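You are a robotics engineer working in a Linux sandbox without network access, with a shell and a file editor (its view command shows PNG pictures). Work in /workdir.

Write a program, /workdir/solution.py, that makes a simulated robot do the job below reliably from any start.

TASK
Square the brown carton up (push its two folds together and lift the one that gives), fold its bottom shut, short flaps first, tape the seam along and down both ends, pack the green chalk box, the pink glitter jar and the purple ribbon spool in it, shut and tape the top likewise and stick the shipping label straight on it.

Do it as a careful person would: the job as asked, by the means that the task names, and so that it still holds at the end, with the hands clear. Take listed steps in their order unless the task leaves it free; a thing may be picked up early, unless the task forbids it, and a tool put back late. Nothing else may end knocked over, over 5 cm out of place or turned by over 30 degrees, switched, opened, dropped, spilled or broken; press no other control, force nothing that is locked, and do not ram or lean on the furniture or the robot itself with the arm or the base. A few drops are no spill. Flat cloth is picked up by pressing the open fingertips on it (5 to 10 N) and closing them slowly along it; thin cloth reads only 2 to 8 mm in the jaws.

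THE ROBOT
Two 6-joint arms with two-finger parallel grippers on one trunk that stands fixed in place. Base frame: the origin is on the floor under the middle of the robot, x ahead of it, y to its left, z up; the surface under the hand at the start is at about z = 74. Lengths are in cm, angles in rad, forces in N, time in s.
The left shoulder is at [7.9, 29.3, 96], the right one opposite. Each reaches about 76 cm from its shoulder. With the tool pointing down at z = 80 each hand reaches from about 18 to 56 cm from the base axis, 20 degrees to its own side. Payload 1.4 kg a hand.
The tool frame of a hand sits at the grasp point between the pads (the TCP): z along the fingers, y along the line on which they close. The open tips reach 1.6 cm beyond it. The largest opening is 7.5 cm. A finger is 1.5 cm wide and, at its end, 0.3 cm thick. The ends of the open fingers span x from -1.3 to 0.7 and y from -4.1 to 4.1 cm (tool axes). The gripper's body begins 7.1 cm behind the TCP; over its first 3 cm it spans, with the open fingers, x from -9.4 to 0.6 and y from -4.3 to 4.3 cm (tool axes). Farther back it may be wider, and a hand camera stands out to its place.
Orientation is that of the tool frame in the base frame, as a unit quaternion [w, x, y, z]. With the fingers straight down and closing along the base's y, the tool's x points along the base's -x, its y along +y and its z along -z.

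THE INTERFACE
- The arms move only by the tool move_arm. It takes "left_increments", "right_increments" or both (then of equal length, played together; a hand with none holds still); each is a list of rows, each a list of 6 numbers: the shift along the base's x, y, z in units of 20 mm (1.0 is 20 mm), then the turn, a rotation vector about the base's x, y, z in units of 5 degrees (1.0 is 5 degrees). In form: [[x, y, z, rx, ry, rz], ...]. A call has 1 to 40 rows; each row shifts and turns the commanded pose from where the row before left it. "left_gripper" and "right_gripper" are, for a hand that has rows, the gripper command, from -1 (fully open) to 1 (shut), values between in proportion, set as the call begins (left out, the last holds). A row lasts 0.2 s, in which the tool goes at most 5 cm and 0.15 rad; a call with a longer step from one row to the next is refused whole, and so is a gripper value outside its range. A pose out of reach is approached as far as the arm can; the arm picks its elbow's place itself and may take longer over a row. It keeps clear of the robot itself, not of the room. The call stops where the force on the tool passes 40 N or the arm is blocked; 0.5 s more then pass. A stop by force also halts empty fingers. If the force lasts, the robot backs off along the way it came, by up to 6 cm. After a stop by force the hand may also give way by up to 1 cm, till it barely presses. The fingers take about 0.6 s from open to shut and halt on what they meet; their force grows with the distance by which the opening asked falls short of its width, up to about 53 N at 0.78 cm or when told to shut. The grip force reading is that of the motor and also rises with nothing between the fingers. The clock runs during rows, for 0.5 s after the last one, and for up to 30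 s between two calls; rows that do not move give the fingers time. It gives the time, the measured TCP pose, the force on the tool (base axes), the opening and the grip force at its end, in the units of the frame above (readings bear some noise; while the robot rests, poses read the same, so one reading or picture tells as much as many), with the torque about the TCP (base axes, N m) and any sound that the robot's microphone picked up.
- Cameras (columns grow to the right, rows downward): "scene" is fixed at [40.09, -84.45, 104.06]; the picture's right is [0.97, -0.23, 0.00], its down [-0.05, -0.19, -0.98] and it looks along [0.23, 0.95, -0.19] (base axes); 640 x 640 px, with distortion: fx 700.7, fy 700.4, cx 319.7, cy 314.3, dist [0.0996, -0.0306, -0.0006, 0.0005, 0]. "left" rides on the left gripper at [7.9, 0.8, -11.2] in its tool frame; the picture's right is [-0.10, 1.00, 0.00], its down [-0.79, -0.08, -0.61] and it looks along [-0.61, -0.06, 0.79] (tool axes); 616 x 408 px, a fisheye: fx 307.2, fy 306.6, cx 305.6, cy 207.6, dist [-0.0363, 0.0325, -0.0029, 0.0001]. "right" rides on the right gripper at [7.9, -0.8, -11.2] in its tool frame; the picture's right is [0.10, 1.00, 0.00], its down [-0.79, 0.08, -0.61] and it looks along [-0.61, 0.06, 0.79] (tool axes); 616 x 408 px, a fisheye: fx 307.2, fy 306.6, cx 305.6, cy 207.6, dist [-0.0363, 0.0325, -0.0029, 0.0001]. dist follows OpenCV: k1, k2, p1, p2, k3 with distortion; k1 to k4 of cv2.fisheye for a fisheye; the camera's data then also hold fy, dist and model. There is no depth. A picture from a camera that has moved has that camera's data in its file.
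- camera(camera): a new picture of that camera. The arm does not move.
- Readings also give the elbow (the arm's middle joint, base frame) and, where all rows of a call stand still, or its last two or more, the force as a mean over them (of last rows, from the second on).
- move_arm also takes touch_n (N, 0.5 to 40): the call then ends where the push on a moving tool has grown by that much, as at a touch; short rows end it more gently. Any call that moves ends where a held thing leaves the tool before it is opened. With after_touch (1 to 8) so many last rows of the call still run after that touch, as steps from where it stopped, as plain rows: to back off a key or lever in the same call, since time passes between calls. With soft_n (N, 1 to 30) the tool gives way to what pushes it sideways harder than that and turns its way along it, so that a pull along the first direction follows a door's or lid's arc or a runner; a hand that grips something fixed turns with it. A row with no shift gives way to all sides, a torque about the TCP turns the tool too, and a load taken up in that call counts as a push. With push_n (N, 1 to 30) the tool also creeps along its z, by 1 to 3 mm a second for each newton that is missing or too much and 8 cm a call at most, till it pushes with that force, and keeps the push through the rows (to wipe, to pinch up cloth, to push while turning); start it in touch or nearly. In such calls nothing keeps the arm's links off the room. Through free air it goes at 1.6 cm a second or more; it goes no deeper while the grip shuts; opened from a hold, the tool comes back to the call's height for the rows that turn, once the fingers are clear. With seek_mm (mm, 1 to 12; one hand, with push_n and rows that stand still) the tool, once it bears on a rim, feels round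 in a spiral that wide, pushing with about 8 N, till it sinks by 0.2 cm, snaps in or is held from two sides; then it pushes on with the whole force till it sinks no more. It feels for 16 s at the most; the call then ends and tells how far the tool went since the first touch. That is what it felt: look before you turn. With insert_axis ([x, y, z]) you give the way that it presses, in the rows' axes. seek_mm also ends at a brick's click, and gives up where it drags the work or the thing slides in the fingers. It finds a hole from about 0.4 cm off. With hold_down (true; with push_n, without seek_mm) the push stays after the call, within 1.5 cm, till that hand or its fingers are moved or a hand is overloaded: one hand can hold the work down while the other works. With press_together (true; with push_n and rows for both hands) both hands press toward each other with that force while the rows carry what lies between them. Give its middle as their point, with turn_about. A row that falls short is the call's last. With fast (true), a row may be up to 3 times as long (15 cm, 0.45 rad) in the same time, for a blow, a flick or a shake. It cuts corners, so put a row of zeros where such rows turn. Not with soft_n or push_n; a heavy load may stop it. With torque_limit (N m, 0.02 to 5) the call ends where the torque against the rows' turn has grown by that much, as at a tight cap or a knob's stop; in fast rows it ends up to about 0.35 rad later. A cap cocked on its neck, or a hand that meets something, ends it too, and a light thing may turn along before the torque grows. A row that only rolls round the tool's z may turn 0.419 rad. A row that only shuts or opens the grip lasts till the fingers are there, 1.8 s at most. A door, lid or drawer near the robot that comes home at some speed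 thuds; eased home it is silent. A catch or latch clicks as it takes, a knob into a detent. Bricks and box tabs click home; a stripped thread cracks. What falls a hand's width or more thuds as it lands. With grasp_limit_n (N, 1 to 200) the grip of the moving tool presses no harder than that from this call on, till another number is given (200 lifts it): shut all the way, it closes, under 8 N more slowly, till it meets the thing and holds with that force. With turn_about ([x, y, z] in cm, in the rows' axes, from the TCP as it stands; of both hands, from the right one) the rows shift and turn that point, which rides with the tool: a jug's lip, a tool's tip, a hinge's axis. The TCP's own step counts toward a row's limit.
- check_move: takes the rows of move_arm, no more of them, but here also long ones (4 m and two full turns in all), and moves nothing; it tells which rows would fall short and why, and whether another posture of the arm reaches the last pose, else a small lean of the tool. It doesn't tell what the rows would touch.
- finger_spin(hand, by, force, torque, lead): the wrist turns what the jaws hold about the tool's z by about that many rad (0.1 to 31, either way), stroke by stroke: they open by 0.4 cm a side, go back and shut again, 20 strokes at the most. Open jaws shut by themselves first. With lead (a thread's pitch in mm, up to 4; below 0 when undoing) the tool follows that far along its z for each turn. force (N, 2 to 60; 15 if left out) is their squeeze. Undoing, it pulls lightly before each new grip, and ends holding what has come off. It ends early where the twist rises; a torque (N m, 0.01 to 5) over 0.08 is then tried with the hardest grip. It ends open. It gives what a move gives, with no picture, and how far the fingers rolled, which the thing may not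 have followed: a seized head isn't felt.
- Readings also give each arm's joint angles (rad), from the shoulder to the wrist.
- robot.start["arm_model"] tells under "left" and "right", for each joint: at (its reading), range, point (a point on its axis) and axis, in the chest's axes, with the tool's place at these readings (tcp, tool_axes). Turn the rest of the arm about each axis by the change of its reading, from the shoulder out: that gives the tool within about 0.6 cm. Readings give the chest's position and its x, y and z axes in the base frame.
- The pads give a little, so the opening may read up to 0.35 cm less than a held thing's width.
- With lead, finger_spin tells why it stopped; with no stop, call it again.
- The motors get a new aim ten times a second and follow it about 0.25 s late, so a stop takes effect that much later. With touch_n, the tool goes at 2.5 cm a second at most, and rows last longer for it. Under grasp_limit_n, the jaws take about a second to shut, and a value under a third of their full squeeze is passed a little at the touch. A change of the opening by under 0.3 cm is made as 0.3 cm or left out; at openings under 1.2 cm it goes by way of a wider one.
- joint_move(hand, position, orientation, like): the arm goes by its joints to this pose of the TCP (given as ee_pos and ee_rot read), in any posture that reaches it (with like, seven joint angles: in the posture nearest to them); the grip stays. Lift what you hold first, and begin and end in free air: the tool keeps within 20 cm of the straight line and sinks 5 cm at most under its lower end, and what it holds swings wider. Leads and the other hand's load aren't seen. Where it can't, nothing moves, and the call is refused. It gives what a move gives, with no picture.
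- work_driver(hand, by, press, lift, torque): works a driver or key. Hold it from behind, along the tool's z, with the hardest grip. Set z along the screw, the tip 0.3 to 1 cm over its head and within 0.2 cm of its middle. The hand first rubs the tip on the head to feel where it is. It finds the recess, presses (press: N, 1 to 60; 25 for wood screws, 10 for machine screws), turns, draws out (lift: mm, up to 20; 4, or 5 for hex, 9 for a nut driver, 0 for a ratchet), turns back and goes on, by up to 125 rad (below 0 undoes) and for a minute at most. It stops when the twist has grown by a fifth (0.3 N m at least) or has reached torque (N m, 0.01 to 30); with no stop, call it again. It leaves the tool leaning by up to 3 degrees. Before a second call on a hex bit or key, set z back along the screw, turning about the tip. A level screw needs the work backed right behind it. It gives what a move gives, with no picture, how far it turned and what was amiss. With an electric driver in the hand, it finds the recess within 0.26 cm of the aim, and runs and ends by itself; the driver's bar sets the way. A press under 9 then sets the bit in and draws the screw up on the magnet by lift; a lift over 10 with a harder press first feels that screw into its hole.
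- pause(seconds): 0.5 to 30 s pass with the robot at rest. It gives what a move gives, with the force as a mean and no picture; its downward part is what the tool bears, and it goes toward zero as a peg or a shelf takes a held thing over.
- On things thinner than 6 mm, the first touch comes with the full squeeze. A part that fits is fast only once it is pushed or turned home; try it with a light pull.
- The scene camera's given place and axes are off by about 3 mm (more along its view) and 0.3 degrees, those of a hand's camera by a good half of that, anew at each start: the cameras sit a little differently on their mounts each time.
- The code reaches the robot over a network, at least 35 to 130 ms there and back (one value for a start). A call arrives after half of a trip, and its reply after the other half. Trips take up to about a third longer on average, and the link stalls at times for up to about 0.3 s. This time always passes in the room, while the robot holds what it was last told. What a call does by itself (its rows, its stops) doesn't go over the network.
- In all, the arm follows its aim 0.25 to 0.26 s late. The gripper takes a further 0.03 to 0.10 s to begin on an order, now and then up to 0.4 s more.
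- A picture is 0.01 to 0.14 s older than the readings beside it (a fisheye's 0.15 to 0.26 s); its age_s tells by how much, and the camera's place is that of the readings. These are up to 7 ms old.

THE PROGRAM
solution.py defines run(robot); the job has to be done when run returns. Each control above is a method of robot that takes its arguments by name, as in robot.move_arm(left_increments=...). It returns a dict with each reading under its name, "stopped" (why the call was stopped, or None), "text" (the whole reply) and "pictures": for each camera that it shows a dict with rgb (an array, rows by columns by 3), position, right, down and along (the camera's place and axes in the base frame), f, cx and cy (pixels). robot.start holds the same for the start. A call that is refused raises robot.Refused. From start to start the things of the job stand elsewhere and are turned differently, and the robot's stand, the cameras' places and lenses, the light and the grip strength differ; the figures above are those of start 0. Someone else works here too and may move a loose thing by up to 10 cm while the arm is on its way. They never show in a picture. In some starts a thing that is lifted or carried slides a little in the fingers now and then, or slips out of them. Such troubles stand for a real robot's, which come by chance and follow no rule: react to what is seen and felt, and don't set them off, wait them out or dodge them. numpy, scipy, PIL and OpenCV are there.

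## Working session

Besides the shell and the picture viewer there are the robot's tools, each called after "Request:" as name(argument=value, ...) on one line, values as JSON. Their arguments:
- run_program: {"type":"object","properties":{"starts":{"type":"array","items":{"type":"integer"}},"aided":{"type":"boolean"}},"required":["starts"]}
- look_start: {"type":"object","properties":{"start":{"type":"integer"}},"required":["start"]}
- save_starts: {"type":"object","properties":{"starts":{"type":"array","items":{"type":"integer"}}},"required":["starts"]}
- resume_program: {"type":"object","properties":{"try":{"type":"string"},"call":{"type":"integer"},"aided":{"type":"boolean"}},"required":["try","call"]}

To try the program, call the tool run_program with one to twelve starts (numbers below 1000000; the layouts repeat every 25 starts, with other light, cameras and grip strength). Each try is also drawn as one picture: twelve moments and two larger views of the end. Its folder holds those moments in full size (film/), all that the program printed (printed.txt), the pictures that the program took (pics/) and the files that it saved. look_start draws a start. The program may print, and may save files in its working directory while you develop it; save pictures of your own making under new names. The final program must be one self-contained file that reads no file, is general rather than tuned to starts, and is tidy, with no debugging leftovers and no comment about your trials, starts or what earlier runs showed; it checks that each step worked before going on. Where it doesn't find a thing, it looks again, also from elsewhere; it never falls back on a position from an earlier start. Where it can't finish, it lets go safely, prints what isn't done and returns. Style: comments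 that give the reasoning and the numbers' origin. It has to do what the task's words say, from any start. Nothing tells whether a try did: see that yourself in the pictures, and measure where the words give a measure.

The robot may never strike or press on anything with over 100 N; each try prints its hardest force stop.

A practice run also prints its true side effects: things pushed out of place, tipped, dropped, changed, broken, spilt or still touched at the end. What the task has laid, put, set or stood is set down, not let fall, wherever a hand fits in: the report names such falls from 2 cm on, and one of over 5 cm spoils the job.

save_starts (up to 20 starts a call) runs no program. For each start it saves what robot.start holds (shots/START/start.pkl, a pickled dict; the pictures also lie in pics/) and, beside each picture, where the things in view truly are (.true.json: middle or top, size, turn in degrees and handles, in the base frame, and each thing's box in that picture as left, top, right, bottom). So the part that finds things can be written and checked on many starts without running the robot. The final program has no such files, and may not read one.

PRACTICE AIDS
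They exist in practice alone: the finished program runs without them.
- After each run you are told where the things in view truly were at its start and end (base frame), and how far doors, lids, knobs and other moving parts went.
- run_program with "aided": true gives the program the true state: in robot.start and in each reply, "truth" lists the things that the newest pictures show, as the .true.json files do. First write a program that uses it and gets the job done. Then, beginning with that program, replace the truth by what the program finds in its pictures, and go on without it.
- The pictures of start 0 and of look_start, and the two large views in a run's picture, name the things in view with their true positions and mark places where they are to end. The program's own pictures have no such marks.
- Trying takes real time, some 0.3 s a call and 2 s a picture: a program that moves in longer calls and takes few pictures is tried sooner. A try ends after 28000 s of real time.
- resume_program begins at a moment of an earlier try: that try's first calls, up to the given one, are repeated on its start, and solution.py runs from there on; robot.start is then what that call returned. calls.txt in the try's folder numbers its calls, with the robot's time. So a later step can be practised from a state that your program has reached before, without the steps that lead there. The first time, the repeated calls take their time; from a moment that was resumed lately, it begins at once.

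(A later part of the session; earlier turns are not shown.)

```bash
cd /workdir; cat src/20_view.py src/30_calib.py src/40_box.py src/50_flaps.py src/dev.py
```

```text
# ---------------------------------------------------------------- pictures

class View:
    """A picture and its camera: projection both ways."""

    def __init__(self, picture, arm=None, reading=None):
        self.rgb = np.asarray(picture["rgb"])[..., :3]
        self.focal = vec(picture["f"], picture.get("fy", picture["f"]))
        self.centre = vec(picture["cx"], picture["cy"])
        self.dist = np.array(picture.get("dist", np.zeros(5)), float)
        self.fisheye = picture.get("model") == "fisheye"
        self.pose = Pose(picture["position"], np.column_stack([picture[k] for k in ("right", "down", "along")]))
        self.arm = arm
        if arm is not None:
            self.mount = reading.inv() @ self.pose
            self.q, self.flex = arm.read, arm.flex(arm.read, arm.push)
            self.pose = self.placed(arm.error)

    def placed(self, error):
        return self.arm.true_pose(self.q, self.flex, error) @ self.mount

    def project(self, points, pose=None):
        pose = pose or self.pose
        local, k = (np.atleast_2d(points) - pose.p) @ pose.R, self.dist
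        if self.fisheye:
            r = np.hypot(local[:, 0], local[:, 1]) + 1e-9
            t = np.minimum(np.arctan2(r, local[:, 2]), 1.6)
            xy = local[:, :2] * (t * np.polyval([k[3], k[2], k[1], k[0], 1], t * t) / r)[:, None]
        else:
            xy = np.clip(local[:, :2] / np.maximum(local[:, 2:], 1e-3), -1.2, 1.2)
            a, b = xy.T
            r2 = a * a + b * b
            xy = xy * np.polyval([k[4], k[1], k[0], 1], r2)[:, None] + np.column_stack(
                [2 * k[2] * a * b + k[3] * (r2 + 2 * a * a), k[2] * (r2 + 2 * b * b) + 2 * k[3] * a * b])
        return xy * self.focal + self.centre

    def rays(self, pixels):
        xy, k = (np.atleast_2d(pixels) - self.centre) / self.focal, self.dist
        if self.fisheye:
            t = r = np.hypot(xy[:, 0], xy[:, 1]) + 1e-9
            for _ in range(8):
                t = r / np.polyval([k[3], k[2], k[1], k[0], 1], t * t)
            local = np.column_stack([xy * (np.sin(t) / r)[:, None], np.cos(t)])
        else:
            xy = cv2.undistortPoints(xy[:, None], np.eye(3), k)[:, 0]
            local = np.column_stack([xy, np.ones(len(xy))])
        return local / np.linalg.norm(local, axis=1)[:, None] @ self.pose.R.T

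    def on_level(self, pixels, z):
        rays = self.rays(pixels)
        return self.pose.p + rays * ((z - self.pose.p[2]) / rays[:, 2])[:, None]

    def edges(self, channel, points, outward, along, reach, least):
        """For points on a model's edges: the pixel within reach px where channel drops most
        on the way out, the edge's normal in the picture, and whether the drop is over least."""
        pixels = self.project(points)
        tangent = self.project(points + 0.1 * along) - pixels
        normal = tangent[:, ::-1] * (1, -1) / (np.linalg.norm(tangent, axis=1)[:, None] + 1e-9)
        normal *= np.sign(((self.project(points + 0.1 * outward) - pixels) * normal).sum(1))[:, None]
        t = np.arange(-reach - 2, reach + 2.01, 0.5)
        track = pixels[:, None] + normal[:, None] * t[None, :, None]
        values = map_coordinates(channel, [track[..., 1], track[..., 0]], order=1, cval=np.nan)
        drop = np.nan_to_num(values[:, :-4] - values[:, 4:])
        i, rows = np.clip(drop.argmax(1), 1, drop.shape[1] - 2), np.arange(len(points))
        a, b, c = drop[rows, i - 1], drop[rows, i], drop[rows, i + 1]
        offset = t[i + 2] + 0.5 * np.clip((a - c) / (2 * (a - 2 * b + c) - 1e-9), -1, 1)
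        return pixels + normal * offset[:, None], normal, b > least

    def brown(self):
        """Red less blue: high on card, about nil on the grey table and on the card's dark edges."""
        rgb = self.rgb.astype(np.float32)
        return gaussian_filter(rgb[..., 0] - rgb[..., 2], 0.7)


def sample_edges(segments, spacing=0.7):
    """(start, end, outward) segments as points with their outward and along directions."""
    points, outward, along = [], [], []
    for a, b, out in segments:
        a, b = np.asarray(a, float), np.asarray(b, float)
        for t in np.linspace(0, 1, int(np.linalg.norm(b - a) / spacing) + 2):
            points.append(a + t * (b - a))
            outward.append(out)
            along.append(unit(b - a))
    return np.array(points), np.array(outward, float), np.array(along)


# ---------------------------------------------------------------- the flat carton
# Frame: origin on the table under its middle, x from the raised fold (where the long wall
# lies on top) to the low fold, y along the folds. Sizes are fitted to its outline in pictures.

def flat_outline(slots):
    """Edges of the flat carton's upper face, which slopes from 1.25 cm to 0.76 at the low fold."""
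    segments = [((-17, -4.5, 1.25), (-17, 4.5, 1.25), -X), ((17, -4.2, 0.76), (17, 4.2, 0.76), X)]
    for g in (1, -1):
        segments += [((-16.2, 12.12 * g, 1.25), (2.2, 12.12 * g, 1.25), g * Y),
                     ((3.8, 11.8 * g, 1.23), (16.1, 11.8 * g, 0.79), g * Y),
                     ((-16.67, 5.6 * g, 1.25), (-16.67, 11.6 * g, 1.25), -X),
                     ((16.62, 5.4 * g, 0.77), (16.62, 11.3 * g, 0.77), X)]
        if slots:
            segments += [((2.65, 5.8 * g, 1.25), (2.65, 11.2 * g, 1.25), X),
                         ((3.28, 5.8 * g, 1.24), (3.28, 11.2 * g, 1.24), -X)]
    return sample_edges(segments)


def match_flat(view, carton):
    """Finds the flat carton's outline in one picture, letting the camera move freely about the
    tool. Returns model points, their pixels and the edges' normals, or None."""
    channel, first = view.brown(), view.pose
    pivot, move = first(vec(0, 0, 13)), np.zeros(6)

    def moved(m):
        return first.turned(exp(m[3:]), pivot) + m[:3]

    for reach in (35, 20, 10, 4, 2.5, 2):
        points, outward, along = flat_outline(reach < 5)
        view.pose = moved(move)
        pixels, normals, ok = view.edges(channel, carton(points), outward @ carton.R.T, along @ carton.R.T, reach, 12)
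        view.pose = first
        if ok.sum() < 40:
            return None
        points, pixels, normals = points[ok], pixels[ok], normals[ok]

        def misses(m):
            off = ((view.project(carton(points), moved(m)) - pixels) * normals).sum(1)
            return np.r_[off, m[:3] * 0.3, m[3:] * 3]

        move = least_squares(misses, move, loss="cauchy", f_scale=max(0.5, reach / 5), max_nfev=12).x
    close = np.abs(misses(move)[:-6]) < 1.0
    return (points[close], pixels[close], normals[close]) if close.sum() > 90 else None


def calibrate(rig, carton, matches):
    """Fits both arms' errors and the carton's place to all pictures of it at once."""
    # How far each unknown is expected to be off: joint zeros, hand mount, the arm's foot;
    # then the fixed camera (3 mm and 0.3 degrees by its data sheet).
    arm_spread = np.r_[np.radians([1, 1.5, 1.5, 3, 2, 2]), [0.3] * 3, np.radians([0.5] * 3), [0.25] * 3]
    spread = np.r_[arm_spread, arm_spread, [0.3] * 3, np.radians([0.3] * 3)]

    def misses(u):
        e, place, out = u[:36] * spread, flat(*u[36:]), [u[:36] * 2.5]
        for view, (points, pixels, normals) in matches:
            if view.arm is None:
                pose = view.pose @ Pose(e[30:33], exp(e[33:]))
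            else:
                pose = view.placed(e[:15] if view.arm.side == "left" else e[15:30])
            out.append(((view.project(place(points), pose) - pixels) * normals).sum(1) * 0.5)
        return np.concatenate(out)

    u = np.r_[rig.arms["left"].error, rig.arms["right"].error, np.zeros(6)] / spread
    u = least_squares(misses, np.r_[u, carton.p[:2], heading(carton.R[:, 0])], max_nfev=10).x
    for side, error in zip(SIDES, (u[:30] * spread[:30]).reshape(2, 15)):
        arm = rig.arms[side]
        q = arm.joints(arm.aim)[0]
        arm.error = error
        arm.aim = arm.true_pose(q, arm.flex(q, arm.push))
    return flat(*u[36:]), np.median(np.abs(misses(u)[36:])) * 2


PARK = {side: Pose((27, 52 * g, 99), rot(Y, -20) @ DOWN) for side, g in SIDES.items()}
GAZE = unit((-0.42, 0, 0.9))  # a line of sight (tool axes) that passes clear over the fingers


def survey_poses(rig, side, target, count):
    """Poses that look at target with the joints as differently set as can be."""
    random, found = np.random.default_rng(1), []
    for _ in range(6000):
        ray = unit(vec(random.uniform(-0.5, 0.9), random.uniform(-0.9, 0.9), -1))
        eye = target - ray * random.uniform(27, 42)
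        R = axes(ray, x=rot(Z, random.uniform(-110, 110)) @ -X) @ axes(GAZE, x=X).T
        pose = tip_at(eye, R, CAMERA)
        hand = pose([(0, 0, 2), (-10, 0, -6), CAMERA])
        if hand[:, 0].min() < 23 or hand[:, 0].max() > 58 or hand[:, 2].min() < 86:
            continue
        q, margin = inverse(side, pose)
        if margin > 0.15:
            found.append((q, pose))
        if len(found) == 150:
            break
    chosen = found[:1]
    while 0 < len(chosen) < min(count, len(found)):
        chosen.append(max(found, key=lambda a: min(np.linalg.norm((a[0] - b[0]) * (2, 1, 1, 1, 1, 0.6)) for b in chosen)))
    order, q = [], rig.arms[side].read
    while chosen:
        q, pose = chosen.pop(int(np.argmin([np.abs(a[0] - q).max() for a in chosen])))
        order.append(pose)
    return order


def survey(rig, carton):
    matches = []
    scene = rig.look("scene")
    rig.play({side: rig.swing(side, PARK[side]) for side in SIDES})
    scene = rig.look("scene")
    match = match_flat(scene, carton)
    if match:
        matches.append((scene, match))
    for side in ("right", "left"):
        for pose in survey_poses(rig, side, carton.p, 8):
            path = rig.swing(side, pose)
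            if min(p(TIP)[2] for p in path) < 84:
                continue
            rig.play({side: path}, rest=2)
            view = rig.look(side)
            match = match_flat(view, carton)
            if match:
                matches.append((view, match))
        rig.play({side: rig.swing(side, PARK[side])})
    carton, miss = calibrate(rig, carton, matches)
    note("calibrated", len(matches), miss, carton.p, heading(carton.R[:, 0]), [np.r_[np.degrees(a.error[:6]), a.error[6:9], a.error[12:]] for a in rig.arms.values()])
    return carton


# ---------------------------------------------------------------- the squared carton
# Frame: origin in the middle of its body, x along the seams and toward the left arm.

HALF = vec(10.35, 7.33, 5.28)  # half of the shut carton's outer size
FLAP = 7.0
OPEN_HALF = 5.1 + FLAP  # from the middle to the edge of a long flap that stands open


def clasp(side, splay, pitch, place):
    """Tool pose (in a level frame like the carton's) with both open fingertips on an end wall.
    The fingers are splay degrees off the wall's normal, toward ahead (pitch 0) or down (90)."""
    g = SIDES[side]
    lean = vec(0, -cosd(pitch), -sind(pitch))
    return tip_at(place + g * HALF[0] * X, axes(-g * X * cosd(splay) + lean * sind(splay), x=lean))


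def tumble(start, end, turn, corners, t):
    """The carton at part t of its way from start to end (level frames), turned about its x by
    t * turn degrees and lifted so that its corners clear the table by up to 2 cm."""
    pose = start.toward(end, t) @ Pose(R=rot(X, turn * t))
    clear = 2.0 * min(1, 5 * t, 5 * (1 - t))
    return pose + (TABLE + clear - pose(corners)[:, 2].min()) * Z


def carry(rig, start, end, turn, low, high, place, gap=6.0, squeeze=6.0):
    corners = np.array([(0, y, z) for y in (low[0], high[0]) for z in (low[1], high[1])])
    way = [tumble(start, end, turn, corners, t) for t in np.linspace(0, 1, 31)]

    def worth(choice):
        return min(rig.margin(side, pose @ clasp(side, *choice, place)) for side in SIDES for pose in way[::5])

    choice = max(((splay, pitch) for splay in (25, 30, 35) for pitch in range(10, 95, 5)), key=worth)
    note('carry', choice, worth(choice))
    hold = {side: clasp(side, *choice, place) for side in SIDES}

    def at(side, pose, out=0.0, up=0.0):
        return pose @ (hold[side] + SIDES[side] * out * X) + up * Z

    def inward(pose):
        return {side: -g * squeeze * pose.R[:, 0] for side, g in SIDES.items()}

    gaps = dict.fromkeys(SIDES, gap)
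    rig.play({side: rig.swing(side, at(side, way[0], 4, 10)) for side in SIDES}, gaps)
    rig.play({side: rig.line(side, at(side, way[0], 2)) for side in SIDES})
    rig.play({side: rig.line(side, at(side, way[0], -0.5), speed=0.5) for side in SIDES}); st(rig,'touch')
    rig.play({side: [at(side, way[0])] * 3 for side in SIDES}, pushes=inward(way[0])); st(rig,'squeeze'); showbox(rig)
    rig.play({side: [at(side, pose) for pose in way[1:16]] for side in SIDES}, pushes=inward(way[15])); st(rig,'half'); showbox(rig,'','scene')
    rig.play({side: [at(side, pose) for pose in way[16:]] for side in SIDES}, pushes=inward(way[-1])); st(rig,'end'); showbox(rig)
    rig.play({side: [at(side, way[-1])] * 3 for side in SIDES}, pushes=dict.fromkeys(SIDES, np.zeros(3)))
    rig.play({side: rig.line(side, at(side, way[-1], 3), speed=0.7) for side in SIDES})
    return way[-1]


def pinch(pitch, splay, flip):
    """Tool pose, in the lying carton's frame, that pinches the upper bottom flap halfway along,
    the fingers pitch degrees off the flap's plane and splay degrees off the crease."""
    lean = vec(0, -cosd(pitch), -sind(pitch))
    return Pose(vec(0, 5.1, 7.15) - 3.5 * lean, axes(X * cosd(splay) + lean * sind(splay), y=flip * np.cross(lean, X)))


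def stand_up(rig, lying, place):
    r = "right"
    stood = place @ Pose(R=rot(X, 90)) + OPEN_HALF * Z
    foot = place(vec(0, HALF[1], 0))

    def tilted(angle):
        return stood.turned(rot(place.R[:, 0], angle - 90), foot)

    def fits(pose):
        return rig.margin(r, pose) > 0.06

    options = []
    for splay, flip in ((55, -1), (65, -1), (75, -1), (85, -1), (80, 1), (90, 1)):
        low = next((p for p in range(20, 50, 3) if fits(lying @ pinch(p, splay, flip) + (7 * lying.R[:, 1] - 1.8 * Z))), 90)
        high = next((p for p in range(90, 50, -2) if fits(tilted(p) @ pinch(0, splay, flip) + 4 * Z) and fits(stood @ pinch(p - 90, splay, flip) + 4 * Z)), 0)
        options.append((2 * high - low, low, high, splay, flip))
    _, low, high, *grasp = max(options)
    note(options)
    first = lying @ pinch(low, *grasp)
    near = 7 * lying.R[:, 1]
    level = (0.6 - 3.5 * sind(low)) * Z
    rig.play({r: rig.swing(r, first + (near + 8 * Z))}, {r: 6.0})
    rig.go(r, first + (near + level), first + level, speed=1.2); st(rig,'in',r); showbox(rig)
    rig.go(r, first + 1.0 * Z, speed=0.6, gap=0, rest=1); st(rig,'shut',r); showbox(rig)
    corners = np.array([(0, y, z) for y in (-OPEN_HALF, OPEN_HALF) for z in (-HALF[1], HALF[1])])
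    way, end = [], tilted(high)
    for t in np.linspace(0, 1, 21)[1:]:
        pose = lying.toward(end, t)
        pose += (TABLE + 4.0 * min(1, 2 * t) - pose(corners)[:, 2].min()) * Z
        way.append(pose @ pinch(low * max(0, 1 - 1.5 * t) ** 1.5, *grasp))
    rig.play({r: way[:10]}); st(rig,'half',r); showbox(rig)
    rig.play({r: way[10:]}); st(rig,'most',r); showbox(rig,'','scene')
    rig.go(r, end @ pinch(0, *grasp), speed=0.7); st(rig,'foot',r); showbox(rig)
    rig.go(r, stood @ pinch(high - 90, *grasp), speed=0.7); st(rig,'end',r); showbox(rig)
    rig.grip(r, 4); showbox(rig)
    rig.go(r, rig.aim(r).turned(rot(place.R[:, 0], -12), rig.aim(r).p) + (6 * Z), speed=1)


# ---------------------------------------------------------------- flaps
# The lid frame has its origin in the middle of the upper rim, level with the long flaps'
# creases; x runs along the seam toward the left arm, y toward the robot.

def aslant(side, lean, pitch=90):
    """Tool axes in the lid frame: the fingers come from their own side, lean degrees off the
    vertical, with their straight edge below and the jaws across the seam."""
    g = SIDES[side]
    return rot(X, pitch - 90) @ axes(vec(-g * sind(lean), 0, -cosd(lean)), x=g * X)


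def fold_pair(rig, lid, creases, inward, tools, angles, force):
    """Both hands fold two facing flaps at once, so that their pushes on the light carton cancel."""
    def point(side, angle):
        along, normal = inward[side] * sind(angle) + Z * cosd(angle), inward[side] * cosd(angle) - Z * sind(angle)
        return lid @ tip_at(creases(side, angle) + 5.4 * along - 0.4 * normal, tools(side, angle)), lid.R @ normal

    start = {side: point(side, 0)[0] for side in SIDES}
    away = {side: -lid.R @ inward[side] * 2.5 for side in SIDES}
    rig.play({side: rig.swing(side, start[side] + (away[side] + 4 * Z)) for side in SIDES}, dict.fromkeys(SIDES, 0))
    rig.play({side: rig.line(side, start[side] + away[side], start[side], speed=1.2) for side in SIDES}); st(rig,'at'); showbox(rig)
    rig.play({side: [point(side, a)[0] for a in (3, 6, 9)] for side in SIDES}, pushes={side: force * point(side, 9)[1] for side in SIDES}); st(rig,'9'); showbox(rig)
    for a, b in zip(angles, angles[1:]):
        rig.play({side: [point(side, t)[0] for t in np.linspace(a, b, 6)[1:]] for side in SIDES},
                 pushes={side: force * point(side, b)[1] for side in SIDES}); st(rig,str(b)); showbox(rig)
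    rig.robot.pause(seconds=4)
    rig.play({side: [point(side, t)[0] for t in np.linspace(b, b - 65, 9)[1:]] for side in SIDES}, pushes=dict.fromkeys(SIDES, np.zeros(3)))
    rig.play({side: rig.line(side, rig.aim(side) + (lid.R[:, 0] * 3 * g + 5 * Z)) for side, g in SIDES.items()}); showbox(rig)


def fold_short(rig, lid):
    fold_pair(rig, lid, lambda side, angle: vec(10.17 * SIDES[side], 0, -0.4), {side: -g * X for side, g in SIDES.items()},
              lambda side, angle: aslant(side, np.interp(angle, (0, 90, 150), (55, 35, 15)), 83), (9, 40, 70, 105, 148), 3.5)


def fold_long(rig, lid):
    fold_pair(rig, lid, lambda side, angle: SIDES[side] * vec(np.interp(angle, (20, 70), (-1.8, 1.0)), -7.15, 0), {side: g * Y for side, g in SIDES.items()},
              lambda side, angle: aslant(side, 55, 80 if side == "left" else 70), (9, 35, 65, 95), 5.0)


# ======================= development hooks (not in the final program)
import pickle, base64, time
np.set_printoptions(precision=2, suppress=True, linewidth=200)
_log = open('log.txt', 'w')
def note(*a): print(*[round(float(x), 2) if isinstance(x, (float, np.floating)) else x for x in a], file=_log, flush=True)
f1 = lambda v: ' '.join('%.1f' % x for x in v)
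f0 = lambda v: '(' + ' '.join('%d' % round(x) for x in v) + ')'
class Counted:
    def __init__(s, robot, n=0): s.r = robot; s.n = n; s.start = robot.start; s.Refused = robot.Refused; s.truth = {}; s.see(robot.start)
    def see(s, r):
        if r.get('truth'): s.truth = {t['name'].replace('brown carton ', ''): t for t in r['truth']}
    def __getattr__(s, k):
        f = getattr(s.r, k)
        def g(**kw):
            r = f(**kw); s.n += 1; s.see(r); return r
        return g
VERBOSE = [0]
_send = Rig.send
def _send2(self, told, gaps=None, **o):
    why = _send(self, told, gaps, **o)
    if why: note('  STOP', self.robot.n, why[:140])
    snd = [str(v) for k, v in self.reply.items() if 'sound' in k or 'hear' in k]
    if snd: note('  SOUND', self.robot.n, snd)
    if VERBOSE[0]: st(self, '', *told)
    return why
Rig.send = _send2
_play = Rig.play
def _play2(self, paths, *a, **o):
    for s, P in paths.items():
        q, m = min((self.arms[s].joints(p) for p in P), key=lambda x: x[1])
        if m < 0.01: note('  !! margin', self.robot.n, s, m, q)
    return _play(self, paths, *a, **o)
Rig.play = _play2
def st(rig, tag='', *sides):
    for s in sides or SIDES:
        w = rig.where(s)
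        note(f'#{rig.robot.n} {tag} {s[0]} tip', f1(w(TIP)), 'lag', f1(rig.lag(s)), f0(np.degrees(log(w.R @ rig.aim(s).R.T))), 'F', f0(rig.reply[s + '_wrist_force']), 'g', rig.gap(s))
def angles(rig, cam=None, tag=''):
    if cam: rig.look(cam)
    T = rig.robot.truth; t = T.get('brown carton')
    note(f'  #{rig.robot.n} {tag}', ' '.join(sorted(k[0] + {'w': 'W', 'b': 'B', 't': 'T'}[k.split()[1][0]] + '=%.3g' % v['now'] for k, v in T.items() if 'now' in v and len(k.split()) > 1 and k.split()[1][0] in 'wbt')), t and (t['centre'], t['yaw'], t['tilt']))
def checkpoint(name, rig, **state):
    robot, reply = rig.robot, rig.reply; rig.robot = None; rig.reply = {k: v for k, v in reply.items() if k != 'pictures'}
    pickle.dump((robot.n, _plain((rig, state))), open(f'ckpt_{name}.pkl', 'wb')); rig.robot, rig.reply = robot, reply
    note('CKPT', name, robot.n, reply['clock'])
def _plain(o):
    if type(o).__module__ not in ('builtins', 'numpy') and hasattr(o, '__dict__'): return ('__obj__', type(o).__name__, _plain(o.__dict__))
    if isinstance(o, dict): return {k: _plain(v) for k, v in o.items()}
    if isinstance(o, (list, tuple)): return type(o)(_plain(v) for v in o)
    return o
def _rich(o):
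    if isinstance(o, tuple) and len(o) == 3 and isinstance(o[0], str) and o[0] == '__obj__':
        x = object.__new__(globals()[o[1]]); x.__dict__.update(_rich(o[2])); return x
    if isinstance(o, dict): return {k: _rich(v) for k, v in o.items()}
    if isinstance(o, (list, tuple)): return type(o)(_rich(v) for v in o)
    return o
def restore(robot):
    n, o = pickle.loads(base64.b64decode(CKPT)); rig, state = _rich(o)
    rig.robot = Counted(robot, n); return rig, state
def true_flat(rig):
    t = rig.robot.truth['back wall']; u = unit(vec(*t['centre'][:2], 0) - vec(*t['pivot'][:2], 0))
    return flat(*(vec(*t['pivot']) + 17 * u)[:2], heading(u))
def shot(rig, name, tag=None):
    v = rig.look(name); cv2.imwrite(f'v_{tag or rig.robot.n}.png', v.rgb[..., ::-1])
    pickle.dump({k: _plain(x) for k, x in v.__dict__.items() if k != 'arm'}, open(f'v_{tag or rig.robot.n}.pkl', 'wb')); return v
def load_view(path):
    v = object.__new__(View); v.__dict__.update(_rich(pickle.load(open(path, 'rb')))); v.arm = None; return v
def vantage(rig, side, target, ray, distance, aim=None, rolls=range(-180, 180, 10)):
    best = (-9, None)
    for r in rolls:
        R = rot(ray, r) @ axes(ray, x=-X - Z * 0.9 + Y * 0.01) @ axes(GAZE if aim is None else aim, x=X).T
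        p = tip_at(target - unit(ray) * distance, R, CAMERA)
        low = p([(0, 4, 2), (0, -4, 2), (-10, 5, -7), (-10, -5, -7), CAMERA + (2, 0, 0)])[:, 2].min()
        m = min(rig.margin(side, p), (low - 76) / 20)
        if m > best[0]: best = (m, p)
    if best[0] < 0: note('!! no vantage', side, target, ray, best[0])
    return best[1]
PIV={'front bottom flap':(0,-7.15,-5.1),'back bottom flap':(0,7.15,-5.1),'front top flap':(0,-7.15,5.1),'back top flap':(0,7.15,5.1),
     'right bottom flap':(-10.17,0,-4.7),'left bottom flap':(10.17,0,-4.7),'right top flap':(-10.17,0,4.7),'left top flap':(10.17,0,4.7)}
OFFSET=vec(0.8,-0.45,0)
def true_box(rig, offset=None):
    T=rig.robot.truth; k=[n for n in PIV if n in T]; A=[PIV[n] for n in k]; B=[T[n]['pivot'] for n in k]
    for n,p in (('brown carton',(0,-7.15,0)),('back wall',(0,7.15,0)),('right wall',(-10.17,0,0)),('left wall',(10.17,0,0))):
        if n in T: A.append(p); B.append(T[n]['centre'])
    A,B=np.array(A,float),np.array(B,float)
    R=Rotation.align_vectors(B-B.mean(0),A-A.mean(0))[0].as_matrix()
    return Pose(B.mean(0)-R@A.mean(0)+(OFFSET if offset is None else offset),R)
def showbox(rig,tag='',cam=None):
    if cam: rig.look(cam)
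    b=true_box(rig); T=rig.robot.truth
    note(f'  #{rig.robot.n} {tag} box',f1(b.p),'yaw %.0f'%heading(b.R[:,0]),'z',f1(b.R[:,2]*10),' '.join(sorted(k[0] + {'w': 'W', 'b': 'B', 't': 'T'}[k.split()[1][0]] + '=%d' % round(v['now']) for k, v in T.items() if 'now' in v and len(k.split()) > 1 and k.split()[1][0] in 'wbt' and k[:5] not in ('left ','back ') or (k[:5] in ('left ','back ') and 'flap' in k))))
    return b
```

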